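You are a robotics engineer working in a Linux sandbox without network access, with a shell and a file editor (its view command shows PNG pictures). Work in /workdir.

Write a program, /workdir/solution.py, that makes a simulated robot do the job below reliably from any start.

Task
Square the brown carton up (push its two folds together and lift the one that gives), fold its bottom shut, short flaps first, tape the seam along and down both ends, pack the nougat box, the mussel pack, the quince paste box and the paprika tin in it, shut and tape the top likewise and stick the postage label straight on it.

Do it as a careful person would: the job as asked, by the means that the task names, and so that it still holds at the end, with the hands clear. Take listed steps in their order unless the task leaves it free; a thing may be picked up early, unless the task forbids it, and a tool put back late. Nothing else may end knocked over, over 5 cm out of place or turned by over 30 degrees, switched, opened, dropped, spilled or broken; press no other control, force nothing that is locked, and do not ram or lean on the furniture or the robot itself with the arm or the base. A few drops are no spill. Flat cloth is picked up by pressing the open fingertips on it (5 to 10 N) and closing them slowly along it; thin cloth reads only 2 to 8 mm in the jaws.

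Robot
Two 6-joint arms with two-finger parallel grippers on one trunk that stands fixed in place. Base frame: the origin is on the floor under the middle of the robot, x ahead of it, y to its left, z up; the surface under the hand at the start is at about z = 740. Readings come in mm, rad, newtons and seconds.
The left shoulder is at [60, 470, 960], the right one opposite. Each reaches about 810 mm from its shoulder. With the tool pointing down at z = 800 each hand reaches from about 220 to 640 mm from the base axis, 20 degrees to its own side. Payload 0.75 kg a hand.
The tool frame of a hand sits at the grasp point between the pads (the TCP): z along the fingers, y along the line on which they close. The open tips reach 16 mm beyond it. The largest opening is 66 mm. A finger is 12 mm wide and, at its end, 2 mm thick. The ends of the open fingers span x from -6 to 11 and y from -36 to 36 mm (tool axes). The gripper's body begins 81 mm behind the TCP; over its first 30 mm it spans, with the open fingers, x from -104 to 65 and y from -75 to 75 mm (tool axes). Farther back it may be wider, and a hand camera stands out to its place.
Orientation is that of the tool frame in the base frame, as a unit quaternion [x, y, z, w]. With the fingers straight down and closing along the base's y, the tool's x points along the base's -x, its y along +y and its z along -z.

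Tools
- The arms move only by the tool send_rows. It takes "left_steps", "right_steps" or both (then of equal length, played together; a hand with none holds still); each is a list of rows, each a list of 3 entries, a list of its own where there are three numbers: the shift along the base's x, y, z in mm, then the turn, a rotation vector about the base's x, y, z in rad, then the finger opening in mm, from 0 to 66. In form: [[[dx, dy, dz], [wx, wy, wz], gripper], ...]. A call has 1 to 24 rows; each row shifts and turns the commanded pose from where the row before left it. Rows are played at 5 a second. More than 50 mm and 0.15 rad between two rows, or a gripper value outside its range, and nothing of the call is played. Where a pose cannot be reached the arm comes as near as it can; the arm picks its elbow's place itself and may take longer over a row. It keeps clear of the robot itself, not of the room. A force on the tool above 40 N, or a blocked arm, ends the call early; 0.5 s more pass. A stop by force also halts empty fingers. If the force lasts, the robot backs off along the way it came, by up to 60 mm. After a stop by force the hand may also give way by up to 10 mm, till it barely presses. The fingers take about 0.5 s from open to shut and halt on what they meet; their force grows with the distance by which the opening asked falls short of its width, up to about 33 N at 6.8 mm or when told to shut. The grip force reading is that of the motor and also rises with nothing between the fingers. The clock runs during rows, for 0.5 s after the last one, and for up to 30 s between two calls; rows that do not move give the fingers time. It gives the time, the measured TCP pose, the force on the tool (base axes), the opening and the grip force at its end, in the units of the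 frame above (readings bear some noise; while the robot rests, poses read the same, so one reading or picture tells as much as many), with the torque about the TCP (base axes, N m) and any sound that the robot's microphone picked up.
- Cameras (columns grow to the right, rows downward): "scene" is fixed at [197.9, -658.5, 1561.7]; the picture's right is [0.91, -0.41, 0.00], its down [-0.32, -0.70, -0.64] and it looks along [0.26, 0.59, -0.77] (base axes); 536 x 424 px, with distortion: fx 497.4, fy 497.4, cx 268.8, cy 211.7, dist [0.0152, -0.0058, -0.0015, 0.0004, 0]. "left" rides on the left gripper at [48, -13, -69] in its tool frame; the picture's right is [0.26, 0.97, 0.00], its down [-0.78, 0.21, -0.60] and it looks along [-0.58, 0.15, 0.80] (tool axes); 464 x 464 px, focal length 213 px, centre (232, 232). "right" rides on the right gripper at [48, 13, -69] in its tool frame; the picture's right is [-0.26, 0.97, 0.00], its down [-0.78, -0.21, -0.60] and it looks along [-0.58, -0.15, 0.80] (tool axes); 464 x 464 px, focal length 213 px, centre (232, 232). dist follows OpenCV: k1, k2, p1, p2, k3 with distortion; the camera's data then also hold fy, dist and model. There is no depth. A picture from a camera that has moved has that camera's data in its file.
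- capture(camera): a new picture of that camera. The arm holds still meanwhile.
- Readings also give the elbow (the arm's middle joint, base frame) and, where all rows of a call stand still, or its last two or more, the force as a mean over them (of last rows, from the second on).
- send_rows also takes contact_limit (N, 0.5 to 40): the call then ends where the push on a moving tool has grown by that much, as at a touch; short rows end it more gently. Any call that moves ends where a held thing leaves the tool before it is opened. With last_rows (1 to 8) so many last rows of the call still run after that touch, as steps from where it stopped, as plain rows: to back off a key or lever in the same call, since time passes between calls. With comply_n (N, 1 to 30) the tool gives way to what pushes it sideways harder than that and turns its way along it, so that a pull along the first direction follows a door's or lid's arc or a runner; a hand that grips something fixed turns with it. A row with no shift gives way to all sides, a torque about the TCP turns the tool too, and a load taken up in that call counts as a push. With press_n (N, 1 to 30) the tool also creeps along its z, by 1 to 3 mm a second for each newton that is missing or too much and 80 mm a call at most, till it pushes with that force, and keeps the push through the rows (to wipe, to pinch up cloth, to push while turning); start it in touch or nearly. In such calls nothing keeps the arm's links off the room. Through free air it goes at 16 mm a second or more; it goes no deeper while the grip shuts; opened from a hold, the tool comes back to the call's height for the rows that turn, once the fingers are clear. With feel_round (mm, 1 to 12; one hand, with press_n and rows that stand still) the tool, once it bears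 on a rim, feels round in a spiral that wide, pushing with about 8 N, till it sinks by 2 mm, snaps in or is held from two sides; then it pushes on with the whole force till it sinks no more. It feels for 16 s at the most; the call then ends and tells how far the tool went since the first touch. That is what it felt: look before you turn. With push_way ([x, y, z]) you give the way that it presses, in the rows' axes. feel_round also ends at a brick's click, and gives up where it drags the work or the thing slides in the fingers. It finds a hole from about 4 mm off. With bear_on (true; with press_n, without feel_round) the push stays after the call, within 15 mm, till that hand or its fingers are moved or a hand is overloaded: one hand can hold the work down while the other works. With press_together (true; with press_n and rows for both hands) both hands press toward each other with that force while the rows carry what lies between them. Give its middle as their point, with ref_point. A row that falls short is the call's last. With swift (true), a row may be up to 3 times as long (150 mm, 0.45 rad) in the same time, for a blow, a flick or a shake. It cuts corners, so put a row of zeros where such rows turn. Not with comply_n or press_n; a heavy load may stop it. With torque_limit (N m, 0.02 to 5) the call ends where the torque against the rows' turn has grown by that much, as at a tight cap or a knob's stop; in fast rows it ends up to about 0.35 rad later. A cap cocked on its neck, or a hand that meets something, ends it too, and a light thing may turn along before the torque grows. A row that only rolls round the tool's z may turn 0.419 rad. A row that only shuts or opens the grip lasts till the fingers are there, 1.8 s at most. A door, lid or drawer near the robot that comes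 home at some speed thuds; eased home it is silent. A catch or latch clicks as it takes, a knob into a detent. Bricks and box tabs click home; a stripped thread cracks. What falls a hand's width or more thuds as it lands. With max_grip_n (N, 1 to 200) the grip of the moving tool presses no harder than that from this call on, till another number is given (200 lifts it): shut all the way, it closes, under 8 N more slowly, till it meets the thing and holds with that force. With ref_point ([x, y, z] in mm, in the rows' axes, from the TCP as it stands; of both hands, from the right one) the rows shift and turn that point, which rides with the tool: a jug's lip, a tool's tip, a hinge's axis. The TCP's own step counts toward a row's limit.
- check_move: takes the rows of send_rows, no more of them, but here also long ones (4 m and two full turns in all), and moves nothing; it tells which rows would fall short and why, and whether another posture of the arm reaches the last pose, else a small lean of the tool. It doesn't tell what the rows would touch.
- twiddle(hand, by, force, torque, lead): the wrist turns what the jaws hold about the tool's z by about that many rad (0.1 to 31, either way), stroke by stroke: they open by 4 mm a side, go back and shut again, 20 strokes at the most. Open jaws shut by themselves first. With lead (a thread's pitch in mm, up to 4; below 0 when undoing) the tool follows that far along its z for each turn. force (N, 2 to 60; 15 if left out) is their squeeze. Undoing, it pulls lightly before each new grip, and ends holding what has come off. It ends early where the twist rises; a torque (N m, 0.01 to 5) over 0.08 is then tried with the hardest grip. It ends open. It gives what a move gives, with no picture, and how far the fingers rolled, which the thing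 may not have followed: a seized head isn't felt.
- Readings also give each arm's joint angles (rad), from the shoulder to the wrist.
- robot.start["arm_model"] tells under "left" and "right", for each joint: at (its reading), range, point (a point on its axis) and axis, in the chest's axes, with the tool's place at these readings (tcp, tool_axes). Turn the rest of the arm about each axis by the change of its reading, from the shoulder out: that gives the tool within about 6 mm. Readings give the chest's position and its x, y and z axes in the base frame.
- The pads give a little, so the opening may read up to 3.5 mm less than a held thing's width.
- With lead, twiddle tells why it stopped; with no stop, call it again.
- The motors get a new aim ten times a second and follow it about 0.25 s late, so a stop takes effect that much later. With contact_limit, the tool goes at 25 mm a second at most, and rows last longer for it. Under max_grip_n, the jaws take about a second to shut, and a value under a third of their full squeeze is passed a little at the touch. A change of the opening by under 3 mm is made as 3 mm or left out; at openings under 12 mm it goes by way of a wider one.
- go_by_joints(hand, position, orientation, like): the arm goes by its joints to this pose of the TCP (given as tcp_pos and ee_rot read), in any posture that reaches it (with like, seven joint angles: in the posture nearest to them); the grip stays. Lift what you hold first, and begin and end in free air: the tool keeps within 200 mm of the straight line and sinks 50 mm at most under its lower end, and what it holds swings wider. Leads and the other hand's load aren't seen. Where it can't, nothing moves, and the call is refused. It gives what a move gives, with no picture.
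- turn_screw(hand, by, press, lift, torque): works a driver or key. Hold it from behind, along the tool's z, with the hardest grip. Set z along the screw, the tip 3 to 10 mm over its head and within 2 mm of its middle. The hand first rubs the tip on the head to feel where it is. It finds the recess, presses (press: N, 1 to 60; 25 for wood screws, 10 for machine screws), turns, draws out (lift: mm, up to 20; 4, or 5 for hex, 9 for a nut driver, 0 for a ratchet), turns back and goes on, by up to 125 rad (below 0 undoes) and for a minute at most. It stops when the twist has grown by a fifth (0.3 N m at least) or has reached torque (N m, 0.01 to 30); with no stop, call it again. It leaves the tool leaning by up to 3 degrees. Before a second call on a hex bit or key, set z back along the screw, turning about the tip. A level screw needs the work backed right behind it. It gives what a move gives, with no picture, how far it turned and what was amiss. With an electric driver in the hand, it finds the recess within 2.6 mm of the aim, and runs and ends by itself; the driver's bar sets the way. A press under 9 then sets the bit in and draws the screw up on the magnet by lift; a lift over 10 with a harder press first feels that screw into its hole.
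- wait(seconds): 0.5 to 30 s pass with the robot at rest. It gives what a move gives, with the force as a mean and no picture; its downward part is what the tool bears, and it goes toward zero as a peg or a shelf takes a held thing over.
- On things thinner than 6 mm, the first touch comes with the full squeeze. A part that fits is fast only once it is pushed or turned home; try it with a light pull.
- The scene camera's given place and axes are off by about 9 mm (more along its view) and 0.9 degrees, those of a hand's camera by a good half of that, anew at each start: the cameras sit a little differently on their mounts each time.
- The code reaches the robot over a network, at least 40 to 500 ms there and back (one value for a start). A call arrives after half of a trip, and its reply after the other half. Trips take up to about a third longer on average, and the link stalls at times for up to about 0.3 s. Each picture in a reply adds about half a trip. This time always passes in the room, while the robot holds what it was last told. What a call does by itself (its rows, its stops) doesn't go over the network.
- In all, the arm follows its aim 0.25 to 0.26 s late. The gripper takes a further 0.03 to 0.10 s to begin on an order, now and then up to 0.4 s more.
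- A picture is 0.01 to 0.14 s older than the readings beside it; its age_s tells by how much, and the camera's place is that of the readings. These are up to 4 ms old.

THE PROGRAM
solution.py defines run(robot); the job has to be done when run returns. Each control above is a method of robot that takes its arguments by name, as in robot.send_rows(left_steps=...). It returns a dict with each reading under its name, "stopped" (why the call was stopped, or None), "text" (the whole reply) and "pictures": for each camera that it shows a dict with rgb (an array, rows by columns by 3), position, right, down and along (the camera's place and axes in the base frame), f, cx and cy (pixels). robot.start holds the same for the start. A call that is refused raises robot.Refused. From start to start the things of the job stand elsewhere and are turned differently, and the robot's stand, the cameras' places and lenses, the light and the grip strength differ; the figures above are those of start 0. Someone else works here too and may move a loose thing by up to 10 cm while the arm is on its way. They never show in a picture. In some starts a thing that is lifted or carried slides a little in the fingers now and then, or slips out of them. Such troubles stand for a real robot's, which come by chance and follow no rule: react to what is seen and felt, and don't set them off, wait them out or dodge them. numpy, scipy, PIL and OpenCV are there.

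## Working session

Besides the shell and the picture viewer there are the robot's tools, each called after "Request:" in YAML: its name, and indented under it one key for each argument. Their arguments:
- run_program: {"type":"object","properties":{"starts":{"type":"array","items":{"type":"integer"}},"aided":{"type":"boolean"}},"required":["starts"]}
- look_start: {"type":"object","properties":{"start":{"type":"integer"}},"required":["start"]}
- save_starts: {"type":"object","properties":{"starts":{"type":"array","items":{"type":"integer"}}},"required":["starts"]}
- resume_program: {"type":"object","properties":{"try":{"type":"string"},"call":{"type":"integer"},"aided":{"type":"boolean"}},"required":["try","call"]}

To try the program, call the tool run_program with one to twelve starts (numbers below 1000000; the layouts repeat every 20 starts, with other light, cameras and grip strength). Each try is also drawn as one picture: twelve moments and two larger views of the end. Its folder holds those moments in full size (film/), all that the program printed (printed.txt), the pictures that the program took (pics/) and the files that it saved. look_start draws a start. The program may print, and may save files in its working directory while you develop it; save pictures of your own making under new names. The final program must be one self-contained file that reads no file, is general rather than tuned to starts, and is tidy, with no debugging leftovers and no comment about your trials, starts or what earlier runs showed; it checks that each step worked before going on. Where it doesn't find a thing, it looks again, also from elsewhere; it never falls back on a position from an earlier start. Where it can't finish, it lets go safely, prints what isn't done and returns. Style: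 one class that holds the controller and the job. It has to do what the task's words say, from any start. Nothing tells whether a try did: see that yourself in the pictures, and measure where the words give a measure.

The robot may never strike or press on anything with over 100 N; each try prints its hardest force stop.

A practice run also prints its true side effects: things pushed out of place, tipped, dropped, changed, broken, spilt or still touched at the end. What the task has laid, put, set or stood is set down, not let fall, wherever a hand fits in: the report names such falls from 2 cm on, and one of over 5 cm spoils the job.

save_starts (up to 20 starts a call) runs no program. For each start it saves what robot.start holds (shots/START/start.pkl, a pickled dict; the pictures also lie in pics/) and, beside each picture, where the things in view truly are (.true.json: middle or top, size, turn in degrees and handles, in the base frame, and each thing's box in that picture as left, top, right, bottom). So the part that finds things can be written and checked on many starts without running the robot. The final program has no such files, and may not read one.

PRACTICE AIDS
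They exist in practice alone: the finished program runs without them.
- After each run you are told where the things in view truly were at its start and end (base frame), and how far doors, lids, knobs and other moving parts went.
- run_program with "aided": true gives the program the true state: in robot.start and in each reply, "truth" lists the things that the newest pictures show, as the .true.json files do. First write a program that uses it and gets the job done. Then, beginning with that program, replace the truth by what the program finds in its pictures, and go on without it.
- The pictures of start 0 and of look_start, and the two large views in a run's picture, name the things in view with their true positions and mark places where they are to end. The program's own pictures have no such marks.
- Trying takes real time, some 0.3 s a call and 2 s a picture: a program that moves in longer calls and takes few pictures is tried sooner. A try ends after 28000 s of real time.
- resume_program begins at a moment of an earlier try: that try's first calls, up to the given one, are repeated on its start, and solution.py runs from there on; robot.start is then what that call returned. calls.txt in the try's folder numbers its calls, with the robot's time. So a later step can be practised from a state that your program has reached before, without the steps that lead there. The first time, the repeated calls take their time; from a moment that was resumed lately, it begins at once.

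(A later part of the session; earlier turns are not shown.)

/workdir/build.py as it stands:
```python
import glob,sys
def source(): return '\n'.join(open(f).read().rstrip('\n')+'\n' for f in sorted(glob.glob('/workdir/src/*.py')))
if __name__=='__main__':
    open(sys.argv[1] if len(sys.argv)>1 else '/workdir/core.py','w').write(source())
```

```bash
cd /workdir; cat src/70_pack.py src/80_label.py src/17_fit.py; cat dev.py; cat lg.sh; cat stub_dev.py
```

```text
    # ------------------------------------------------------------------ packing

    def plan_spread(self, carton):
        """Each hand bends a long flap outward, so that a hand fits in."""
        strokes = []
        for hand, index in long_sides(carton).items():
            inward, start = SIDE[hand] * lid(carton)[2], np.clip(carton.flaps[TOP, index], -30, 25)
            rot, tilt, _, roll = tool_options([15, 22, 30, 38, 46], heading(inward) + np.arange(-75, 76, 15))
            across = np.degrees(np.arctan2(rot[..., 2] @ inward, -rot[:, 2, 2]))
            pos = [on_flap(flap(carton, TOP, index, angle), -1, rot)
                   for angle in np.r_[start + 15, start + 15, np.linspace(start, -95, 7)]]
            pos = [pos[0] + 50 * Z, *pos[1:], pos[-1] + 60 * Z - 15 * inward, pos[-1] + 110 * Z]
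            cost = np.where(across < 39, (tilt + across) / 20 + 2 * (roll == 0), np.inf)
            strokes.append(self.choose(hand, np.stack(pos, 1), rot[:, None], cost, 12, 0, opening=0,
                                       ignore=(f"carton flap {TOP}{index}",), beside=strokes and strokes[0]))
        return strokes

    def spread(self):
        strokes = self.plan_spread(self.carton)
        self.set_about(*strokes)
        self.trace(strokes, [1], 20)
        self.trace(strokes, range(2, 9), 10)
        self.call("wait", seconds=3)
        self.believe(folded(self.carton, TOP, {FRONT: -52, BACK: -52}))
        self.trace(strokes, [9, 10], 15)
        self.see_carton(loose=[TOP])

    def size_of(self, name):
        return 2 * self.things[name].shape.boxes[0].half

    def plan_move(self, hand, name, place, grips, there=None, turning=None, heights=()):
        """Takes a thing at its place by one of some grips, and sets it down there, turned so, from some heights."""
        path = [(there + (turning @ grips.held_pos[..., None])[..., 0] + height, turning @ grips.held_rot) for height in heights]
        if place is not None:
            path = [(placed(grips.pos, place) + z * Z, spin(Z, place[3]) @ grips.rot) for z in (85, 25, 0, 15, 70)] + path
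        width = self.size_of(name)[1]
        stroke = self.choose(hand, *stacked(path), grips.cost, 12, -4, leap=[4] * (len(path) > 5),
                             opening=min(width + 10, OPEN), touch=(name, "table", "board", f"carton flap {BOTTOM}"))
        return changed(stroke, grip=picked(grips, stroke.index), opening=min(width + 22, OPEN))

    def plan_pack(self, carton, name, hand, place=None):
        """Things at the ends go in leaning about their inner lower edge, to keep the hand off the short flaps."""
        (_, ahead, left), size, way = lid(carton), self.size_of(name), np.sign(SLOTS[name][0])
        grips = box_grips(size, [-16, -8, 0, 8, 16], [-16, -8, 0, 8, 16])
        i, lean, yaw = grid(np.arange(len(grips.pos)), [12, 16, 20, 24] if way else [0], [0, 180])
        leaning, half = spin(left, -way * lean), way * size[1] / 2 * ahead
        return self.plan_move(hand, name, place, changed(picked(grips, i), cost=grips.cost[i] + lean / 8),
                              self.slot(carton, name)[:3] - half + leaning @ half,
                              leaning @ spin(Z, heading(left) + yaw),
                              [z * Z - way * inward * ahead for z, inward in ((195, 8), (110, 8), (30, 4), (0, 0))])

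    def plan_relay(self, hand, name, spot=None):
        """Takes a thing however it can be reached, to set it down at a spot."""
        size, place = self.size_of(name), self.things[name].place
        grips = box_grips(size, np.arange(-48, 49, 12), vec(-0.2, 0, 0.2) * size[0], np.arange(-20, 21, 10), [-16, 0, 16])
        if spot is None:
            return self.plan_move(hand, name, place, grips)
        i, yaw = grid(np.arange(len(grips.pos)), [0, 180])
        return self.plan_move(hand, name, place, picked(grips, i), spot[:3], spin(Z, spot[3] + yaw), np.outer([70, 35, 12, -3], Z))

    def slot(self, carton, name):
        """The place for a thing in the carton: its own, or where that is too small for it, on top of what is there."""
        (_, ahead, left), size = lid(carton), self.size_of(name)
        along, aside = SLOTS[name]
        aside = np.sign(aside) * min(abs(aside), (WIDTH - size[0]) / 2 - 4)
        place = vec(*(carton.pos + along * ahead + aside * left)[:2], self.table + 2 * BOARD, heading(left))
        footprint = placed(plane(*np.outer(size[:2], np.linspace(-0.46, 0.46, 7)), 10).reshape(-1, 3), place)
        for b in self.inside.values():
            if box_distance(b, (footprint - carton.pos) @ carton.rot).min() < 0 and not along:
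                return vec(*(carton.pos + np.clip(carton.rot @ b.centre @ left, -30, 30) * left)[:2],
                           place[2] + 2 * b.half[2], place[3])
        return place

    def meeting_spots(self):
        """Spots of the table where the left hand could leave a thing for the right one, and how bad each is."""
        points = plane(np.arange(max(self.table_edge + 45, 240), 560, 15), np.arange(-260, 260, 15), self.table).reshape(-1, 3)
        bad = sum(np.maximum(norm((points - shoulder(hand))[:, :2]) - reach, 0) / 15
                  for hand, reach in (("left", 610), ("right", 560)))
        for height, wanted in ((20, 80), (70, 80), (110, 110), (150, 110)):
            room = [box_distance(b, points + height * Z) for name, b in self.world.items()
                    if not name.startswith(("table", "board"))]
            bad = bad + np.maximum(wanted - np.min(room, 0), 0) / 15
        rim = np.abs(self.on_board(points))
        return points, bad + np.maximum(35 - rim, 0) / 3

    def on_board(self, points):
        """How far points lie within the rim of the goods' board, seen from above."""
        board = self.world["board of goods"]
        return -box_distance(changed(board, half=board.half + 1000 * Z), points)

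    def best_spot(self, name, points, bad, strain):
        """The place of least strain where a thing lies flat and free at one of the less bad points, or None."""
        edges = self.things[name].shape.edges[:, :3]
        i, yaw = grid(np.argsort(bad)[:200], np.arange(0, 180, 15))
        places = np.column_stack([points[i], yaw])
        within = self.on_board(placed(edges, places))
        places[:, 2] += TRAY * (within.min(-1) > 0)
        good = ((within.min(-1) > 0) | (within.max(-1) < -8)) & (self.room_for(placed(edges, places) + 20 * Z) > 17)
        found = []
        for count, place in enumerate(places[good][np.argsort((bad[i] + 2 * self.rng.random(len(i)))[good])][:200]):
            if count > 25 and found:
                break
            with suppress(RuntimeError):
                found.append((strain(place), count, place))
        return min(found)[2] if found else None

    def meeting_spot(self, hand, name):
        """The place where a hand best leaves a thing for the right one to pack, or None."""
        return self.best_spot(name, *self.meeting_spots(), lambda place: (
            self.plan_pack(self.carton, name, "right", place).strain + self.plan_relay(hand, name, place).strain))

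    def parking_spot(self, hand, name, due):
        """A place on the board where a thing is well away from the one that is due, or None."""
        points = self.meeting_spots()[0]
        points = points[self.on_board(points) > 20]
        return self.best_spot(name, points, -norm(points - self.things[due].place[:3]) / 20,
                              lambda place: self.plan_relay(hand, name, place).strain)

    def move_good(self, name, plan, place):
        stroke, size = self.approach(name, plan), self.size_of(name)
        hand, grip = stroke.hand, stroke.grip
        self.grasp(name, stroke, size[1], 15, fill(box((size[2] / 2 * Z - grip.held_pos) @ grip.held_rot, size, grip.held_rot.T), 12))
        self.travel(hand, stroke.q[5], pace=0.8)
        for j, step in ((6, 20), (7, 12)):
            self.trace([stroke], [j], step)
            self.settle(hand)
        self.trace([stroke], [8], 6)
        self.let_go(hand, min(size[1] + 10, OPEN))
        self.note(name, self.things[name].shape, place)
        self.trace([stroke], [7, 6, 5], 15)
        if self.spot(name, [self.snapshot(hand)]) is None:
            self.find_again(name)

    def easiest(self, plan):
        """The stroke of the hand that can best carry out a plan, or None."""
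        strokes = []
        for hand in SIDE:
            with suppress(RuntimeError):
                strokes.append(plan(hand))
        return min(strokes, key=lambda stroke: stroke.strain, default=None)

    def relay(self, name, find_spot):
        """Moves a thing to a spot outside the carton; tells whether there was a way to."""
        taking = self.easiest(lambda hand: self.plan_relay(hand, name))
        spot = find_spot(taking.hand, name) if taking else None
        if spot is not None:
            self.move_good(name, lambda: self.plan_relay(taking.hand, name, spot), spot)
        return spot is not None

    def pack_next(self):
        """Takes a thing to the carton, or to where the hand that reaches into the carton can take it.

        The things for the carton's ends go in first; one that is not yet due is moved only to make way.
        """
        waiting = [name for name in GOODS if name not in self.inside]
        due = [name for name in waiting if SLOTS[name][0]] or waiting[:1]
        for name in due:
            def plan(hand):
                return self.plan_pack(self.carton, name, hand, self.things[name].place)

            packing = self.easiest(plan)
            if (not packing or (packing.strain > 12 and name not in self.passed)) and self.relay(name, self.meeting_spot):
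                self.passed.add(name)
                return
            if packing:
                self.move_good(name, lambda: plan(packing.hand), self.slot(self.carton, name))
                self.see_carton(loose=[TOP], hands=[packing.hand])
                return
        others = set(waiting) - self.parked - {due[0]}
        for name in sorted(others, key=lambda other: norm(self.things[other].place[:2] - self.things[due[0]].place[:2])):
            if self.relay(name, lambda hand, name: self.parking_spot(hand, name, due[0])):
                self.parked.add(name)
                return
        raise RuntimeError(f"no hand can take the {due[0]}")

    def pack(self):
        def whole_plan(carton):
            strokes = [self.plan_pack(carton, name, "right") for name in list(GOODS)[:2]]
            return strokes + [Record(strain=2 * self.meeting_spots()[1].min())]

        for _ in range(3):
            if self.carton.flaps[TOP, [FRONT, BACK]].max() > -30:
                self.bring(self.plan_spread, self.carry, (380, -150, -20))
                self.attempt(self.spread)
        if not self.inside:
            self.bring(whole_plan, self.carry, (380, -280, -10), (35, 70, 15))
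        for _ in range(24):
            self.attempt(self.pack_next)
            for name in GOODS:
                if name not in self.inside and self.within(self.things[name].place):
                    b, carton = self.world.pop(name), self.carton
                    self.inside[name] = box((b.centre - carton.pos) @ carton.rot, 2 * b.half, carton.rot.T @ b.rot)
            self.imagine(self.carton)
            if len(self.inside) == len(GOODS):
                return
        raise RuntimeError("not all things are in the carton")
    # ------------------------------------------------------------------ labelling

    def plan_label(self, carton):
        """Pinches a corner of the label's free end and lays it lengthwise on a long flap, hanging end first."""
        (top, ahead, left), place = lid(carton), self.things["label"].place
        azimuth, roll, yaw, along, steeper = grid([-75, -65, -55, -45, 45, 55, 65, 75], [0, 180], [0, 180],
                                                  [-32, -16, 0, 16, 32], [0, 7, 14])
        taking, laying = (frame(tilted(65 - part * steeper, azimuth), y=Z) @ spin(Z, roll) for part in (0, 1))
        side, back = np.outer(-np.sign(azimuth), Y), -unit(taking[..., 2] * [1, 1, 0])
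        corner = (13 - LABEL[0] / 2) * X + (LABEL[1] / 2 - 15) * side
        path = [(placed(corner - taking @ TIP + off, place), spin(Z, place[3]) @ taking) for off in
                (60 * back + 35 * Z, 32 * back, 0, 10 * Z - 15 * X, 130 * Z - 30 * X)]
        turning = spin(Z, heading(ahead) + yaw)
        middle = top + (turning @ (31 * side + np.outer(along, X))[..., None])[..., 0]
        offs = [z * Z - inward * unit(corner) for z, inward in ((120, 16), (85, 16), (65, 16), (45, 10), (25, 4), (10, 1), (0, 0))]
        path += [(middle + 3 * Z + (turning @ (corner - laying @ TIP + off)[..., None])[..., 0], turning @ laying)
                 for off in offs + [35 * back + 2 * Z, 65 * back + 60 * Z]]
        cost = (75 - np.abs(azimuth)) / 10 + np.abs(along) / 12 + steeper / 4
        stroke = self.easiest(lambda hand: self.choose(hand, *stacked(path), cost, 8, -5, leap=[4], opening=20,
                                                       ignore=("label",), touch=("carton",)))
        if not stroke:
            raise RuntimeError("no hand can take the label to the carton")
        return changed(stroke, opening=26, place=vec(*middle[stroke.index], heading(ahead) + yaw[stroke.index]))

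    def lay_label(self):
        stroke = self.approach("label", lambda: self.plan_label(self.carton))
        self.check_carton([self.snapshot(camera) for camera in CAMERAS])
        hand, (place, rot) = stroke.hand, (self.things["label"].place, stroke.rot[2])
        hanging = box((place[:3] - 35 * Z - stroke.pos[2]) @ rot, (90, LABEL[1], 70), rot.T @ spin(Z, place[3]))
        self.grasp("label", stroke, 0, 200, fill(hanging, 20))
        self.travel(hand, stroke.q[5], pace=0.4)
        self.settle(hand)
        self.trace([stroke], range(6, 12), 6)
        self.let_go(hand, 12)
        self.trace([stroke], [12], 5)
        self.trace([stroke], [13])
        self.things["label"] = Record(shape=label_shape("card"), place=stroke.place)
        self.see_carton()
        self.find_again("label")

    def plan_dab(self):
        """A fingertip presses the label down spot by spot, from its middle outward."""
        place = self.things["label"].place
        marks = [(x, y, z) for x in (0, 24, 48, -24, -48) for y in (0, -28, 28) for z in (12, 0)]
        points = placed(np.array([(0, 0, 70)] + marks + [(0, 0, 70)], float), place)
        rot, tilt, _, _ = tool_options([10, 25, 40], place[3] + vec(-90, 90))
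        pos = np.stack([touching(point, Z, rot) for point in points], 1)
        return self.choose("right", pos, rot[:, None], tilt / 20, opening=0, touch=("carton", "label"))

    def dab(self):
        stroke = self.plan_dab()
        self.begin(stroke)
        for j in range(1, len(stroke.pos) - 1, 2):
            self.trace([stroke], [j])
            self.trace([stroke], [j + 1], 6, pushes={"right": -4 * Z})
            self.trace([stroke], [j], pushes={"right": np.zeros(3)})
< truncated lines 253-311 >
...he share that is warmer than the card beside it."""
    along, up, across = carton.rot.T * [[1], [2 * end - 1], [1]]
    top, boxes, shares = carton.pos + up * (HINGE[FRONT] + BOARD / 2), carton_boxes(carton).values(), []
    for way in (along, -along):
        for line, out in ((top + np.outer(np.linspace(5, HALF_LONG - 5, 12), way), up),
                          (top + HALF_LONG * way - np.outer(np.linspace(9, 34, 6), up), way)):
            points, seen = line + np.outer([-6, 0, 6, -58, 58], across)[:, None], []
            for view in views:
                pixels = project(view, points)
                known = (sample(view.clear, pixels) > 0.99) & ~hidden(points + 2 * out, view.pos, boxes)
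                warmth = sample(view.tone, pixels)[..., 1:].sum(-1)
                if known[:3].mean() > 0.4 and known[3:].any() and unit(view.pos - line[0]) @ out > 0.25:
                    seen.append((warmth[:3][known[:3]] > np.median(warmth[3:][known[3:]]) + 0.09).mean())
            shares += sorted(seen)[-1:]
    return shares


def fit_carton(guess, views, reach=24.0, swing=12.0, loose=(), shear=0.0):
    """The carton that fits the views best near a guess, and how well it fits.

    Where one of the ends in loose is up, its flaps may stand at other angles than guessed. The
    folds may be off by up to shear degrees.
    """
    def at(carton, place):
        return changed(turned(carton, spin(Z, place[3])), pos=place[:3] + carton.pos * Z)

    def polish(carton, first):
        fit = refine(carton_shape(carton), vec(*carton.pos[:2], 0, 0), views, first=first)
        return changed(at(carton, fit.place), score=fit.edge)

    def sheared(carton, by):
        lowest = carton_points(carton)[:, 2].min()
        carton = changed(carton, angle=carton.angle + by)
        carton = turned(carton, spin(Z, by / 3 * carton.rot[2, 1]))
        return changed(carton, pos=carton.pos + (lowest - carton_points(carton)[:, 2].min()) * Z)

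    shifts, starts = np.arange(-reach, reach + 1, 8.0), []
    places = np.column_stack(grid(guess.pos[0] + shifts, guess.pos[1] + shifts, [0], np.arange(-swing, swing + 1, 4.0)))
    places = places[norm(places[:, :2] - guess.pos[:2]) < reach + 6]
    for by in np.arange(-(shear // 10), shear // 10 + 1) * 10:
        carton = sheared(guess, by)
        shape = carton_shape(carton)
        shape.edges = shape.edges[::3]
        edge = agreement(shape, places, views, 0, vec(*guess.pos[:2], 0, 0))[0]
        for _ in range(3):
            place = places[np.argmax(edge)]
            starts.append((edge.max(), at(carton, place)))
            edge[(norm(places[:, :2] - place[:2]) < 14) & (np.abs(places[:, 3] - place[3]) < 9)] = -1
    fits = []
    for _, carton in sorted(starts, key=lambda start: -start[0])[:3]:
        carton = polish(carton, 0)
        for step in (4.0, 1.5):
            if upper_end(guess) in loose and abs(guess.rot[2, 1]) > 0.9:
                carton = fit_flaps(changed(carton, flaps=guess.flaps), upper_end(guess), views)
            carton = max([polish(sheared(carton, by), 1) for by in ((0, -step, step) if shear else (0,))],
                         key=lambda fit: fit.score)
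        fits.append(carton)
    return max(fits, key=lambda fit: fit.score)
import sys, glob, pickle, time, traceback, os, copy
sys.path.insert(0,'/workdir')
import build
_src=build.source(); _core='/workdir/v/core_%x.py'%(__import__('zlib').crc32(_src.encode()))
if not os.path.exists(_core): open(_core,'w').write(_src)
exec(compile(_src,_core,'exec'))
np.set_printoptions(suppress=True,precision=2,linewidth=200)
_log=None
def say(*a):
    global _log
    if _log is None: _log=open('log.txt','w')
    print(*a,file=_log,flush=True)
I=lambda v:' '.join('%.0f'%x for x in np.ravel(v))
def carton_truth(truth,old=None):
    T={t['name'].replace('brown carton ',''):t for t in truth}
    ths=[T[n]['now'] if n[0] in 'lr' else 180-T[n]['now'] for n in T if n.endswith(' wall')]
    if not ths and old is None: return None
    th=ths[0] if ths else old.angle; e=vec(np.cos(np.radians(th)),0,np.sin(np.radians(th))); m=vec(e[2],0,-e[0])
    C={'front':-72.5*e-1.85*Z,'back':72.5*e+1.85*Z,'left':-105*X-1.85*m,'right':105*X+1.85*m}
    P,Q=[],[]
    for n,t in T.items():
        w=n.split()
        if n=='brown carton': P.append(C['front']);Q.append(t['centre'])
        elif n.endswith(' wall'): P.append(C[w[0]]);Q.append(t['centre'])
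        elif n.endswith(' flap'): P.append(C[w[0]]+Y*(48.5 if w[0] in('front','back') else 45)*(1 if w[1]=='top' else -1));Q.append(t['pivot'])
    P,Q=np.array(P),np.array(Q,float)
    if len(P)<3: return None
    R=Rotation.align_vectors(Q-Q.mean(0),P-P.mean(0))[0].as_matrix(); c=Q.mean(0)-R@P.mean(0)
    F=np.zeros((2,4)) if old is None else old.flaps.copy(); seen=np.zeros((2,4),bool)
    for n,t in T.items():
        if n.endswith(' flap'): ij=int(n.split()[1]=='top'),'frbl'.index(n[0]); F[ij]=t['now']; seen[ij]=True
    return Record(pos=c,rot=R,angle=th,flaps=F,seen=seen,res=np.abs(P@R.T+c-Q).max())
TN={'label':'postage label','gun':'red tape gun'}
def kstr(k): return 'c %s yaw %.1f up %s th %.0f fl %s | %s'%(I(k.pos),heading(k.rot[:,0]),I(k.rot[2]*100),k.angle,I(k.flaps[0]),I(k.flaps[1]))
def slim(v): return changed(v,tone=None,edges=None,clear=np.packbits(v.clear>0.5))
def fat(v,white):
    v=changed(v,clear=np.unpackbits(v.clear)[:v.rgb.shape[0]*v.rgb.shape[1]].reshape(v.rgb.shape[:2]).astype('f')); v.tone=(tones(v.rgb)-white[v.camera][0])*white[v.camera][1]; v.edges=edge_fields(v); return v
class Dev(Packer):
    verbose=False; depth=0
    def __init__(s,robot):
        s.n=0; s.truth={}; s.fresh=[]; s.T=np.eye(3),np.zeros(3); s.done=[]; s.k=None; s.npic=0
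        Packer.__init__(s,robot); st=robot.start
        if st['t']>0:
            for f in sorted(glob.glob('/workdir/runs/*/ck_%.2f.pkl'%st['t']))[::-1]:
                d=pickle.load(open(f,'rb'))
                if all(np.allclose(d['now'][h+'_tcp_pos'],st[h+'_tcp_pos'],atol=.5) for h in SIDE):
                    d.pop('now'); s.__dict__.update(d); s.sealed=set(s.sealed); s.taped|=s.sealed; s.fix(); say('loaded',f); break
            else: print('NO CHECKPOINT'); raise SystemExit
    def fix(s):
        s.passed=set(s.passed)
        if isinstance(s.inside,list):
            k=s.carton; s.inside={n:box((s.world['carton with '+n].centre-k.pos)@k.rot,2*s.world['carton with '+n].half,k.rot.T@s.world['carton with '+n].rot) for n in s.inside}
    def ck(s,name=''):
        s.call('wait',seconds=.5)
        d={k:v for k,v in s.__dict__.items() if k not in('robot','troubles','verbose','depth','until')}
        pickle.dump(d,open('ck_%.2f.pkl'%s.now['t'],'wb')); say('CK',name,'call',s.n,'t %.0f'%s.now['t'])
    def call(s,name,**kw):
        try: r=Packer.call(s,name,**kw)
        except s.robot.Refused as e: say('  REFUSED',name,e); raise
        s.n+=1
        if name=='capture':
            s.fresh=[t for t in s.fresh if t['t']>s.now['t']-25]+[dict(t,t=s.now['t']) for t in r.get('truth',[])]
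            for t in r.get('truth',[]): s.truth[t['name']]=t
        if r.get('stopped'): say('  [%d] STOPPED'%s.n,r['stopped'][:140])
        for k in r:
            if 'out of reach' in k or ('heard' in k and str(r[k]).replace('rip','').strip(', ')): say('  [%d] !'%s.n,k[:30],r[k])
        return r
    def rep(s,*hs,tag=''):
        out=[]
        for h in hs:
            p,R=s.pose(h); pc,Rc=s.goal(h)
            out.append(f"{h[0]} {I(p)} e {I(p-pc)} F {I(s.now[h+'_force'])}"+(f" gap {s.gap(h)}" if s.grip[h]<66 else ''))
        say(f"    [{s.n}]",tag,' | '.join(out),str(s.now.get('heard','')))
    def follow(s,paths,*a,**k):
        Packer.follow(s,paths,*a,**k)
        if s.verbose and sys._getframe(1).f_code.co_name not in('pass_through','settle'): s.rep(*paths,tag=where())
    def mine(s,p): return s.T[0]@vec(*p)+s.T[1]
    def true_carton(s):
        last=max([t['t'] for t in s.fresh]+[0]); k=carton_truth([t for t in s.fresh if t['t']>=last-12],s.k)
        if k is None: return None
        s.k=k; return changed(k,pos=s.mine(k.pos),rot=s.T[0]@k.rot)
    def state(s,tag=''):
        s.call('capture',camera='scene'); k=s.true_carton(); say('    ',tag,'true',k and kstr(k)); return k
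    def centre(s,n):
        t=s.things[n]; return t.place[:3]+(t.shape.boxes[0].centre if n in GOODS else 0)
    def align(s):
        ns=[n for n in s.things if TN.get(n,n) in s.truth]; k=carton_truth(list(s.truth.values()))
        if not ns: return
        P=np.array([s.truth[TN.get(n,n)]['centre'] for n in ns]+[k.pos]); Q=np.array([s.centre(n) for n in ns]+[s.carton.pos])
        R=Rotation.align_vectors((Q-Q.mean(0))*[1,1,0],(P-P.mean(0))*[1,1,0])[0].as_matrix(); t=Q.mean(0)-R@P.mean(0); t[2]=s.table-TABLE; s.T=R,t
        say('frame: yaw %.1f shift at centre'%heading(R[:,0]),I(s.mine((400,-150,740))-(400,-150,740)),'res',[I(r) for r in P@R.T+t-Q],'edge %.0f'%s.table_edge,[n for n in('leaflet','basin') if n not in s.world])
    def map_table(s,views):
        Packer.map_table(s,views); s.align(); say('offsets',[np.degrees(s.offset[h]) for h in SIDE],kstr(s.carton))
    def match_carton(s,guesses,views,**f):
        t0=time.process_time(); k=Packer.match_carton(s,guesses,views,**f); t=s.true_carton()
        pickle.dump(dict(guesses=guesses,views=[slim(v) for v in views],f=f,white=s.white,true=t,fit=k,table=s.table,world=s.world),open('fit_%04d.pkl'%s.n,'wb'))
        say('   [%d] fit %.2f'%(s.n,k.score),kstr(k),'(%s, %.0f s)'%(''.join(v.camera[0] for v in views),time.process_time()-t0))
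        if t: say('         true   ',kstr(t),' err',I(k.pos-t.pos),'%.1f'%wrap(heading(k.rot[:,0])-heading(t.rot[:,0]),360))
        return k
    def place_flat(s,fit):
        Packer.place_flat(s,fit); t=s.true_carton(); say('   flat e %.2f c %.2f'%(fit.edge,fit.colour),kstr(s.carton),'| true',t and kstr(t))
    def spot(s,n,views,*a):
        old=s.things[n]; r=Packer.spot(s,n,views,*a); t=s.truth.get(TN.get(n,n)); f=refine(s.things[n].shape,s.things[n].place,views,first=3)
        pickle.dump(dict(name=n,thing=old,views=[slim(v) for v in views],white=s.white,true=t and dict(t,mine=s.mine(t['centre'])),table=s.table,world=s.world),open('spot_%04d.pkl'%s.n,'wb'))
        say('   [%d] spot'%s.n,n,'moved',r and '%.1f'%r,'e %.2f c %.2f'%(f.edge,f.colour),I(s.things[n].place),*(['err',I(s.centre(n)-s.mine(t['centre'])),'%.1f'%wrap(s.things[n].place[3]-t['yaw']-heading(s.T[0][:,0]),90),'tilt',t['tilt']] if t else [])); return r
    def move_good(s,n,plan,place): say('   move',n,I(s.things[n].place),'->',I(place)); return Packer.move_good(s,n,plan,place)
    def tape_cover(s):
        r=Packer.tape_cover(s); say('   tape cover',np.array(r)); return r
    def best_place(s,plan,usual,spread):
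        t0=time.process_time(); pl,l=Packer.best_place(s,plan,usual,spread); k=put_at(s.carton,*pl)
        say('  place',I(k.pos[:2]),'%.0f'%wrap(heading(k.rot[:,0]),180),'strain %.1f'%l,'now',I(s.carton.pos[:2]),'%.0f'%wrap(heading(s.carton.rot[:,0]),180),'strain %.1f'%s.strain(plan,s.carton),'(%.0f s)'%(time.process_time()-t0)); return pl,l
    def attempt(s,step,*a):
        name=step.__name__+' '+' '.join(str(x) if not isinstance(x,Record) else I(x.pos[:2]) for x in a)
        s.ck(name)
        if getattr(s,'until',None) and s.until(s,name): raise SystemExit
        def logged(*a):
            try: step(*a)
            except s.troubles as e: s.fails=getattr(s,'fails',0)+1; say('  FAILED',name,':',e,'@',' < '.join('%s:%d'%(f.name,f.lineno) for f in traceback.extract_tb(e.__traceback__)[::-1][:5] if 'core' in f.filename)); raise
        logged.__name__=step.__name__
        return Packer.attempt(s,logged,*a)
    def steps(s):
        def wrapped(n,f):
            def g():
                say('==',n,'t %.0f'%s.now['t'])
                try: f()
                except s.troubles as e: say('GAVE UP',e,'@',' < '.join('%s:%d'%(f.name,f.lineno) for f in traceback.extract_tb(e.__traceback__)[::-1][:6] if 'core' in f.filename)); raise
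                s.done.append(n)
            return g
        return {n:wrapped(n,f) for n,f in Packer.steps(s).items() if n not in s.done}
def where():
    f=sys._getframe(1)
    while f and f.f_code.co_name in('follow','glide','trace','shift','press','set_grip','roll_to','where'): f=f.f_back
    return '%s:%d'%(f.f_code.co_name,f.f_lineno)
def why(d,h,q,opening=None,touch=(),ignore=()):
    c,r,soft=d.balls(h,q,opening); out=[]
    for n,b in d.world.items():
        if n.startswith(tuple(ignore)): continue
        f=soft if n.startswith(tuple(touch)) else 0; D=box_distance(b,c[...,f:,:])-r[f:]; j,m=np.unravel_index(D.argmin(),D.shape)
        p,R=forward(h,q[j]); out.append((D.min(),n,j,I((c[j,m+f]-p)@R)))
    return '; '.join('%s %.0f @%d (%s)'%(n,x,j,l) for x,n,j,l in sorted(out)[:2])
def go(robot,until=None,verbose=True,**kw):
    d=Dev(robot); d.until=until; d.verbose=verbose; d.__dict__.update(kw)
    try: d.work()
    except SystemExit: pass
    except Exception: say(traceback.format_exc()); print(traceback.format_exc()[-300:])
    say('end t %.0f calls %d'%(d.now['t'],d.n)); return d
def choose_dev(s,hand,pos,rot,cost=0.0,want=20.0,least=3.0,leap=(),opening=OPEN,touch=(),ignore=(),beside=None):
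    st=[];f=sys._getframe(1)
    while f and len(st)<8: st.append(f.f_code.co_name); f=f.f_back
    talk=getattr(s,'talk',True) and not set(st)&{'strain','reach_toward','best_spot','peek','easiest'} and st[3:4]!=['pack_good'] or getattr(s,'talk',0)==2
    try: b=Packer.choose(s,hand,pos,rot,cost,want,least,leap,opening,touch,ignore,beside)
    except RuntimeError:
        if talk:
            try: b=Packer.choose(s,hand,pos,rot,cost,want,-200,leap,opening,touch,ignore); say('   no option',hand,sys._getframe(1).f_code.co_name,why(s,hand,b.q,opening,touch,ignore))
            except RuntimeError:
                P,R=np.broadcast_arrays(np.asarray(pos,float)[...,None],rot); q=np.concatenate([inverse(hand,P[...,0],R,f) for f in(0,1)]); r=q-s.offset[hand]
                say('   no option',hand,sys._getframe(1).f_code.co_name,'of',len(q),'reach',(q[...,2]>ELBOW_BEND+.43).sum(0),'limits',((np.minimum(r-LOW,HIGH-r).min(-1)>.05)&(np.abs(r[...,4])>.2)&(q[...,2]>ELBOW_BEND+.43)).sum(0))
        raise
    if talk and s.clearance(hand,b.q,opening,touch,ignore+('arm',)).min()<min(want,10)-5: say('   tight',hand,sys._getframe(1).f_code.co_name,why(s,hand,b.q,opening,touch,ignore))
    return b
Dev.choose=choose_dev
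#!/bin/bash
# compact log: lg.sh RUN [v]  (v: with motion lines)
R=$(ls -d /workdir/runs/$1* | head -1)
if [ "$2" = v ]; then cat $R/log.txt; else grep -v '^    \[' $R/log.txt; fi | sed -e 's/up [-0-9]* [-0-9]* [-0-9]* //' -e 's/^ *true  *c [-0-9]* [-0-9]* [-0-9]* yaw [-0-9.]* /   T /' | awk '/^   T /{printf " ##%s\n",$0;p=0;next}{if(p)printf "\n";printf "%s",$0;p=1}END{print ""}' | cut -c1-${W:-230}
exec(open('/workdir/dev.py').read())
def run(robot): go(robot,until=lambda s,n:getattr(s,'fails',0)>=5 or s.now['t']>2400)
```

```bash
cd /workdir; export OMP_NUM_THREADS=1 OPENBLAS_NUM_THREADS=1; python3 build.py solution.py; wc solution.py; ls runs | tail -12; cat ckl.py; cat dry.py | head -120
```

```text
  2506  16139 132250 solution.py
101_start129
101_start130
102_start125
103_start111
104_start142
104_start145
104_start150
104_start151
104_start152
104_start156
104_start158
104_start159
exec(open('/workdir/dev.py').read())
_log=sys.stdout
class Fake:
    class Refused(Exception): pass
    def __init__(s): s.start=pickle.load(open('/workdir/shots/0/start.pkl','rb'))
def ck(run,name,which=0):
    L=[l for l in open(glob.glob('/workdir/runs/%s*/log.txt'%run)[0]) if l.startswith('CK '+name)][which]; t=float(L.split()[-1])
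    f=min(glob.glob('/workdir/runs/%s*/ck_*.pkl'%run),key=lambda f:abs(float(f.split('ck_')[1][:-4])-t))
    d=Dev(Fake()); d.__dict__.update(pickle.load(open(f,'rb'))); return d
exec(open('/workdir/dev.py').read())
class Fake:
    class Refused(Exception): pass
    def __init__(s,n): s.start=pickle.load(open('/workdir/shots/%d/start.pkl'%n,'rb'))
class Dry(Dev):
    rows=0
    def call(s,name,**kw):
        s.n+=1; r=dict(s.now); r['stopped']=None
        k=max([len(v) for n,v in kw.items() if n.endswith('_steps')]+[0]); r['t']+=k/5+.8+kw.get('seconds',0)+3*(name=='go_by_joints')
        for h in SIDE:
            p,R=forward(h,s.aim[h]); r[h+'_tcp_pos']=p.tolist(); r[h+'_ee_rot']=Rotation.from_matrix(R).as_quat().tolist(); r[h+'_joint angles']=np.insert(s.aim[h],2,0).tolist()
            r[h+'_finger_gap']=max(s.grip[h],s.width.get(h,0))
        s.now=r; s.heard+='rip snap'; return r
    width={}
    def grasp(s,name,stroke,width,*a):
        s.width={stroke.hand:width}; Packer.grasp(s,name,stroke,width,*a)
    def unload(s,h): s.width={}; return Packer.unload(s,h)
    def snapshot(s,c): s.call('capture'); return None
    def ck(s,name=''): say('CK',name,'t %.0f'%s.now['t'],'cpu %.0f'%(time.process_time()-s.t0))
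    def match_carton(s,guesses,views,**f): return changed(guesses[0],score=1)
    def spot(s,n,views,*a): s.note(n,s.things[n].shape,s.things[n].place); return 0
    def check_carton(s,views): pass
    def pinch_flap(s): s.set_grip("right",0)
    def buckle(s,*a): Packer.buckle(s,*a); return True
    def see_flat(s): s.look(vec(*s.carton.pos[:2],s.table),0,distance=340); return True
    def see_anyhow(s,*a): s.look(s.carton.pos,0,distance=360)
    def tape_cover(s):
        top, ahead, left = lid(s.carton)
        for way in (1,-1): s.peek("right", top + way * HALF_LONG * ahead, heading(way * ahead - 0.7 * left), 40, 200)
        return [1]
    def survey(s):
        s.__dict__.update(pickle.load(open('/workdir/v/map%d.pkl'%s.layout,'rb'))); s.homes={}; s.passed=set(); s.parked=set()
        for h in SIDE: s.restart(h); s.rest(h)
    def free_hands(s):
        pickle.dump({k:v for k,v in s.__dict__.items() if k not in('robot','troubles')},open('/workdir/v/dry%d.pkl'%s.layout,'wb')); return Packer.free_hands(s)
    def attempt(s,step,*a):
        s.ck(step.__name__+' '+' '.join(str(x) if not isinstance(x,Record) else I(x.pos[:2]) for x in a)); step(*a)
def load(n):
    global _log; _log=sys.stdout
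    d=Dry(Fake(n)); d.__dict__.update(pickle.load(open('/workdir/v/dry%d.pkl'%n,'rb'))); d.t0=time.process_time(); return d
if __name__=='__main__' and len(sys.argv)>1:
    _log=sys.stdout
    for n in map(int,sys.argv[1:]):
        say('######## layout',n); d=Dry(Fake(n)); d.layout=n; d.t0=time.process_time()
        try: d.work()
        except Exception: say(traceback.format_exc())
        say('end t %.0f calls %d cpu %.0f'%(d.now['t'],d.n,time.process_time()-d.t0))
```

```bash
cd /workdir; W=200 ./lg.sh 104_start142 | tail -60; ls runs/104_start142 | grep -v -e ck_ -e fit_ -e spot_; ls runs/104_start142/pics | tail -5
```

```text
   [186] fit 0.32 c 361 -146 864 yaw -21.4 th 88 fl 0 90 -6 90 | 0 0 0 0 (lrs, 0 s) ##   T th 87 fl 0 89 -1 92 | 0 -0 1 -0  err -2 -2 0 -0.4
   [195] fit 0.33 c 362 -140 864 yaw -24.3 th 90 fl 90 90 90 90 | 0 0 0 0 (rs, 1 s) ##   T th 87 fl 90 90 87 90 | 2 -0 -0 -0  err 0 1 0 -2.0
   [198] fit 0.37 c 362 -141 864 yaw -24.3 th 90 fl 90 90 90 90 | 0 0 0 0 (rsrs, 1 s) ##   T th 87 fl 90 90 87 90 | 2 -0 -0 -0  err -0 1 0 -2.0
   [200] spot gun moved 1.5 e 0.64 c 0.61 418 -510 780 -5 err -0 1 -0 -0.8 tilt 0
  [229] ! heard snap, rip
  [231] ! heard snap
   [247] fit 0.36 c 361 -141 864 yaw -24.6 th 90 fl 90 90 90 90 | 0 0 0 0 (lrs, 0 s) ##   T th 87 fl 90 91 90 91 | 1 -0 -0 -0  err -1 -0 0 -2.3
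   tape cover [1.   0.44 0.81 0.67]
  FAILED seal  : the tape does not reach down both ends @ seal:2102
   [257] fit 0.34 c 362 -140 864 yaw -24.3 th 90 fl 90 90 90 90 | 0 0 0 0 (lrs, 1 s) ##   T th 87 fl 90 91 90 91 | 1 -0 0 -0  err -0 1 0 -2.0
CK seal  call 258 t 543
   [265] fit 0.34 c 362 -143 864 yaw -24.8 th 90 fl 90 90 90 90 | 0 0 0 0 (lrs, 0 s) ##   T th 87 fl 90 91 90 91 | 1 -0 0 -0  err -1 -2 0 -2.6
   [274] fit 0.32 c 363 -139 864 yaw -24.0 th 90 fl 90 90 90 90 | 0 0 0 0 (rs, 0 s) ##   T th 87 fl 90 91 90 92 | 1 -0 0 -0  err 0 1 0 -1.8
   [277] fit 0.36 c 362 -140 864 yaw -24.3 th 90 fl 90 90 90 90 | 0 0 0 0 (rsrs, 1 s) ##   T th 87 fl 90 91 90 92 | 1 -0 0 -0  err -0 1 0 -2.0
   [280] spot gun moved 9.2 e 0.65 c 0.61 425 -507 780 -4 err -0 0 -0 -0.4 tilt 0
  [296] ! heard snap, rip
  [306] ! heard snap
   [324] fit 0.37 c 360 -141 864 yaw -23.0 th 90 fl 90 90 90 90 | 0 0 0 0 (lrs, 1 s) ##   T th 87 fl 90 91 90 92 | 1 -0 0 -0  err -2 0 0 -0.8
   tape cover [1.   0.5  0.83 0.67]
  FAILED seal  : the tape does not reach down both ends @ seal:2102
   [334] fit 0.33 c 360 -141 864 yaw -22.8 th 90 fl 90 90 90 90 | 0 0 0 0 (lrs, 1 s) ##   T th 87 fl 90 91 90 92 | 1 -0 0 -0  err -3 0 0 -0.5
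   [339] fit 0.39 c 363 -142 864 yaw -22.5 th 90 fl 90 90 90 90 | 0 0 0 0 (lrslrs, 2 s) ##   T th 87 fl 90 91 90 92 | 1 -0 0 -0  err 1 -1 0 -0.3
CK seal  call 340 t 700
   [348] fit 0.34 c 362 -142 864 yaw -25.0 th 90 fl 90 90 90 90 | 0 0 0 0 (lrs, 0 s) ##   T th 87 fl 90 91 90 92 | 1 -0 0 -0  err -1 -2 0 -2.7
   [357] fit 0.31 c 363 -139 864 yaw -24.1 th 90 fl 90 90 90 90 | 0 0 0 0 (rs, 0 s) ##   T th 87 fl 90 91 90 92 | 1 -0 0 -0  err 1 2 0 -1.8
   [360] fit 0.36 c 363 -140 864 yaw -24.4 th 90 fl 90 90 90 90 | 0 0 0 0 (rsrs, 1 s) ##   T th 87 fl 90 91 90 92 | 1 -0 0 -0  err 0 1 0 -2.0
   [363] spot gun moved 8.2 e 0.65 c 0.62 425 -508 780 -4 err -1 0 -0 -0.8 tilt 0
  [377] ! heard snap, rip
  [386] ! heard snap, rip
  [388] ! heard snap
   [402] fit 0.37 c 360 -141 864 yaw -23.2 th 90 fl 90 90 90 90 | 0 0 0 0 (lrs, 0 s) ##   T th 87 fl 90 91 90 92 | 1 -0 0 -0  err -2 -0 0 -1.0
   tape cover [1.   0.5  0.83 0.67]
  FAILED seal  : the tape does not reach down both ends @ seal:2102
   [412] fit 0.34 c 360 -141 864 yaw -22.6 th 90 fl 90 90 90 90 | 0 0 0 0 (lrs, 1 s) ##   T th 87 fl 90 91 90 92 | 1 -0 0 -0  err -3 0 0 -0.3
CK seal  call 413 t 842
   [421] fit 0.33 c 361 -143 864 yaw -25.0 th 90 fl 90 90 90 90 | 0 0 0 0 (lrs, 0 s) ##   T th 87 fl 90 91 90 92 | 1 -0 0 -0  err -1 -2 0 -2.8
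   [430] fit 0.32 c 364 -139 864 yaw -24.5 th 90 fl 90 90 90 90 | 0 0 0 0 (rs, 0 s) ##   T th 87 fl 90 91 90 92 | 1 -0 0 -0  err 1 2 0 -2.2
   [433] fit 0.36 c 362 -140 864 yaw -24.1 th 90 fl 90 90 90 90 | 0 0 0 0 (rsrs, 1 s) ##   T th 87 fl 90 91 90 92 | 1 -0 0 -0  err -0 1 0 -1.8
   [436] spot gun moved 8.1 e 0.65 c 0.61 424 -508 780 -4 err 0 0 -0 -0.6 tilt 0
  [460] ! heard snap, rip
  [461] ! heard snap
   [476] fit 0.35 c 360 -142 864 yaw -23.5 th 90 fl 90 90 90 90 | 0 0 0 0 (lrs, 1 s) ##   T th 87 fl 90 91 90 92 | 1 -0 0 -0  err -2 -1 0 -1.2
   tape cover [1.   0.5  0.83 0.67]
  FAILED seal  : the tape does not reach down both ends @ seal:2102
   [486] fit 0.32 c 360 -141 864 yaw -22.8 th 90 fl 90 90 90 90 | 0 0 0 0 (lrs, 1 s) ##   T th 87 fl 90 91 90 92 | 1 -0 0 -0  err -3 0 0 -0.5
   [491] fit 0.39 c 363 -142 864 yaw -22.7 th 90 fl 90 90 90 90 | 0 0 0 0 (lrslrs, 3 s) ##   T th 87 fl 90 91 90 92 | 1 -0 0 -0  err 0 -1 0 -0.4
CK seal  call 492 t 996
   [501] fit 0.34 c 362 -143 864 yaw -24.9 th 90 fl 90 90 90 90 | 0 0 0 0 (lrs, 0 s) ##   T th 87 fl 90 91 90 92 | 1 -0 0 -0  err -1 -2 0 -2.6
   [510] fit 0.32 c 363 -140 864 yaw -24.3 th 90 fl 90 90 90 90 | 0 0 0 0 (rs, 0 s) ##   T th 87 fl 90 91 90 92 | 1 -0 0 -0  err 1 2 0 -1.9
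   [513] fit 0.36 c 363 -140 864 yaw -24.4 th 90 fl 90 90 90 90 | 0 0 0 0 (rsrs, 1 s) ##   T th 87 fl 90 91 90 92 | 1 -0 0 -0  err 0 1 0 -2.0
   [516] spot gun moved 6.2 e 0.64 c 0.61 421 -507 780 -4 err 0 0 -0 -0.6 tilt 0
  [531] ! heard snap, rip
  [540] ! heard snap, rip
  [542] ! heard snap
   [559] fit 0.37 c 360 -141 864 yaw -23.0 th 90 fl 90 90 90 90 | 0 0 0 0 (lrs, 0 s) ##   T th 87 fl 90 91 90 91 | 1 -0 0 -0  err -2 -0 0 -0.7
   tape cover [1.   0.5  0.83 0.67]
  FAILED seal  : the tape does not reach down both ends @ seal:2102
   [569] fit 0.34 c 360 -141 864 yaw -22.9 th 90 fl 90 90 90 90 | 0 0 0 0 (lrs, 1 s) ##   T th 87 fl 90 91 90 91 | 1 -0 0 -0  err -2 0 0 -0.6
CK seal  call 570 t 1144
end t 1144 calls 570
calls.txt
film
film.png
log.txt
pics
printed.txt
solution.py
606_left.png
608_right.json
608_right.png
609_scene.json
609_scene.png
```

```bash
cd /workdir; sed -n 1,52p src/17_fit.py; sed -n 56,80p src/80_label.py
```

```text
def carton_shape(carton):
    """The edges of a carton as it is folded, with its origin below its middle at zero height."""
    carton, edges = changed(carton, pos=carton.pos * Z), []
    for index in range(4):
        w = wall(carton, index)
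        corners = w.middle + np.outer([-0.5, 0.5, 0.5, -0.5], w.along * w.length)
        corners += np.outer([-1, -1, 1, 1], carton.rot[:, 1] * HINGE[index])
        edges += [strokes(corners + face, np.roll(corners, 1, 0) + face, 14) for face in (0, BOARD * w.out)]
        edges += [flap_edges(carton, end, index, rim=carton.flaps[end, index] < 80 or index % 2) for end in (BOTTOM, TOP)]
    return Record(boxes=list(carton_boxes(carton).values()), edges=np.vstack(edges), spots=np.zeros((0, 9)))


def flap_edges(carton, end, index, angle=None, rim=True):
    """The edges of both faces of a flap; the rim of a long flap that is shut may lie under tape."""
    f = flap(carton, end, index, angle)
    root = f.hinge + np.outer((-0.5, 0.5), f.along * f.length)
    edge = root + FLAP * f.way
    starts, ends = np.array([root[0], edge[1], edge[0]][:2 + rim]), np.array([edge[0], root[1], edge[1]][:2 + rim])
    return np.vstack([strokes(starts + face, ends + face, 14) for face in (0, BOARD * f.out)])


def fit_flaps(carton, end, views):
    """The carton with the flaps of one end at the angles at which their edges show best; no flap folds itself far in."""
    for index in (FRONT, BACK, RIGHT, LEFT):
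        if index % 2 and carton.flaps[end, [FRONT, BACK]].max() > 35:
            break
        angles = np.arange(-69, np.clip(carton.flaps[end, index] + 55, 55, 100), 3.0)
        edges = np.array([flap_edges(carton, end, index, angle) for angle in angles])
        others = [b for name, b in carton_boxes(carton).items() if name != f"carton flap {end}{index}"]
        score = 0.07 * np.exp(-((angles - carton.flaps[end, index]) / 20) ** 2)
        for view in views:
            votes, known = edge_votes(view, edges[..., :3], edges[..., 3:], 1)
            score += ((votes - 0.15 * known) * ~hidden(edges[..., :3], view.pos, others)).mean(-1) / len(views)
        carton = folded(carton, end, {index: angles[np.argmax(score)]})
    return carton


def tape_shares(carton, end, views):
    """For each half of an end's seam and each end wall's rim that is in sight, the share that is warmer than the card beside it."""
    along, up, across = carton.rot.T * [[1], [2 * end - 1], [1]]
    top, boxes, shares = carton.pos + up * (HINGE[FRONT] + BOARD / 2), carton_boxes(carton).values(), []
    for way in (along, -along):
        for line, out in ((top + np.outer(np.linspace(5, HALF_LONG - 5, 12), way), up),
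                          (top + HALF_LONG * way - np.outer(np.linspace(9, 34, 6), up), way)):
            points, seen = line + np.outer([-6, 0, 6, -58, 58], across)[:, None], []
            for view in views:
                pixels = project(view, points)
                known = (sample(view.clear, pixels) > 0.99) & ~hidden(points + 2 * out, view.pos, boxes)
                warmth = sample(view.tone, pixels)[..., 1:].sum(-1)
                if known[:3].mean() > 0.4 and known[3:].any() and unit(view.pos - line[0]) @ out > 0.25:
            self.trace([stroke], [j], pushes={"right": np.zeros(3)})
        self.trace([stroke], [-1])
        self.see_carton()
        self.find_again("label")

    def labelled(self):
        off = np.abs((self.things["label"].place[:3] - self.carton.pos) @ self.carton.rot[:, ::2])
        return (off < (HALF_LONG, HALF_WIDE)).all()

    def stick_label(self):
        for _ in range(4):
            if not self.labelled():
                self.bring(lambda carton: [self.plan_label(carton)], self.drag, (370, -130, -10), (35, 60, 15), 5)
                self.attempt(self.lay_label)
        if not self.labelled():
            raise RuntimeError("the label is not on the carton")
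        self.attempt(self.dab)
        if abs(wrap(self.things["label"].place[3] - heading(lid(self.carton)[1]), 180)) > 8:
            raise RuntimeError("the label sits askew")
```

```bash
cd /workdir; grep -n capture runs/104_start142/calls.txt | sed -n '60,90p' | cut -c1-100; ls runs/104_start142/pics | grep png | awk -F_ '$1>255 && $1<285' | tr '\n' ' '
```

```text
186:186 403.9 s capture
194:194 419.2 s capture
195:195 419.5 s capture
197:197 422.3 s capture
198:198 422.6 s capture
200:200 428.5 s capture
244:244 517.9 s capture
246:246 522.9 s capture
247:247 523.2 s capture
249:249 527.8 s capture
252:252 535.7 s capture
254:254 537.1 s capture
256:256 540.7 s capture
257:257 541.0 s capture
263:263 552.4 s capture
264:264 552.7 s capture
265:265 553.0 s capture
273:273 567.2 s capture
274:274 567.5 s capture
276:276 569.9 s capture
277:277 570.2 s capture
280:280 578.9 s capture
321:321 664.5 s capture
323:323 669.6 s capture
324:324 669.9 s capture
326:326 674.7 s capture
329:329 682.3 s capture
331:331 684.3 s capture
333:333 687.9 s capture
334:334 688.2 s capture
336:336 692.7 s capture
277_left.png 279_right.png 280_scene.png 282_right.png 
```

```bash
cd /workdir; ls runs/104_start142/pics | grep png | tr '\n' ' ' | cut -c800-1500; cat mont.py
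```

```text
png 209_scene.png 214_left.png 215_right.png 216_scene.png 224_right.png 225_scene.png 227_right.png 228_scene.png 230_right.png 277_left.png 279_right.png 280_scene.png 282_right.png 285_right.png 287_left.png 289_right.png 290_scene.png 296_left.png 297_right.png 298_scene.png 306_right.png 307_scene.png 309_right.png 310_scene.png 313_right.png 356_left.png 359_right.png 360_scene.png 362_right.png 365_right.png 367_left.png 369_right.png 370_scene.png 372_left.png 374_right.png 375_scene.png 382_left.png 383_right.png 384_scene.png 392_right.png 393_scene.png 395_right.png 396_scene.png 399_right.png 437_left.png 439_right.png 440_scene.png 442_right.png 445_right.png 447_left.png 449_rig
import sys, cv2, numpy as np
def mont(files, out, cols=3, scale=1.0, labels=True):
    ims=[]
    for f in files:
        im=cv2.imread(f) if isinstance(f,str) else f
        im=cv2.resize(im,None,fx=scale,fy=scale,interpolation=cv2.INTER_CUBIC if scale>1 else cv2.INTER_AREA)
        if labels and isinstance(f,str):
            cv2.putText(im,'/'.join(f.split('/')[-3:]).replace('/pics',''),(3,14),0,0.45,(0,255,255),1)
        ims.append(im)
    h=max(i.shape[0] for i in ims); w=max(i.shape[1] for i in ims)
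    rows=(len(ims)+cols-1)//cols
    M=np.zeros((rows*h,cols*w,3),np.uint8)
    for k,i in enumerate(ims):
        M[k//cols*h:k//cols*h+i.shape[0],k%cols*w:k%cols*w+i.shape[1]]=i
    cv2.imwrite(out,M)
if __name__=='__main__':
    mont(sys.argv[4:],sys.argv[1],int(sys.argv[2]),float(sys.argv[3]))
```

```bash
cd /workdir; P=runs/104_start142/pics; python3 mont.py v/m.png 2 1.4 $P/282_right.png $P/285_right.png $P/362_right.png $P/365_right.png
```

```text
(no output)
```

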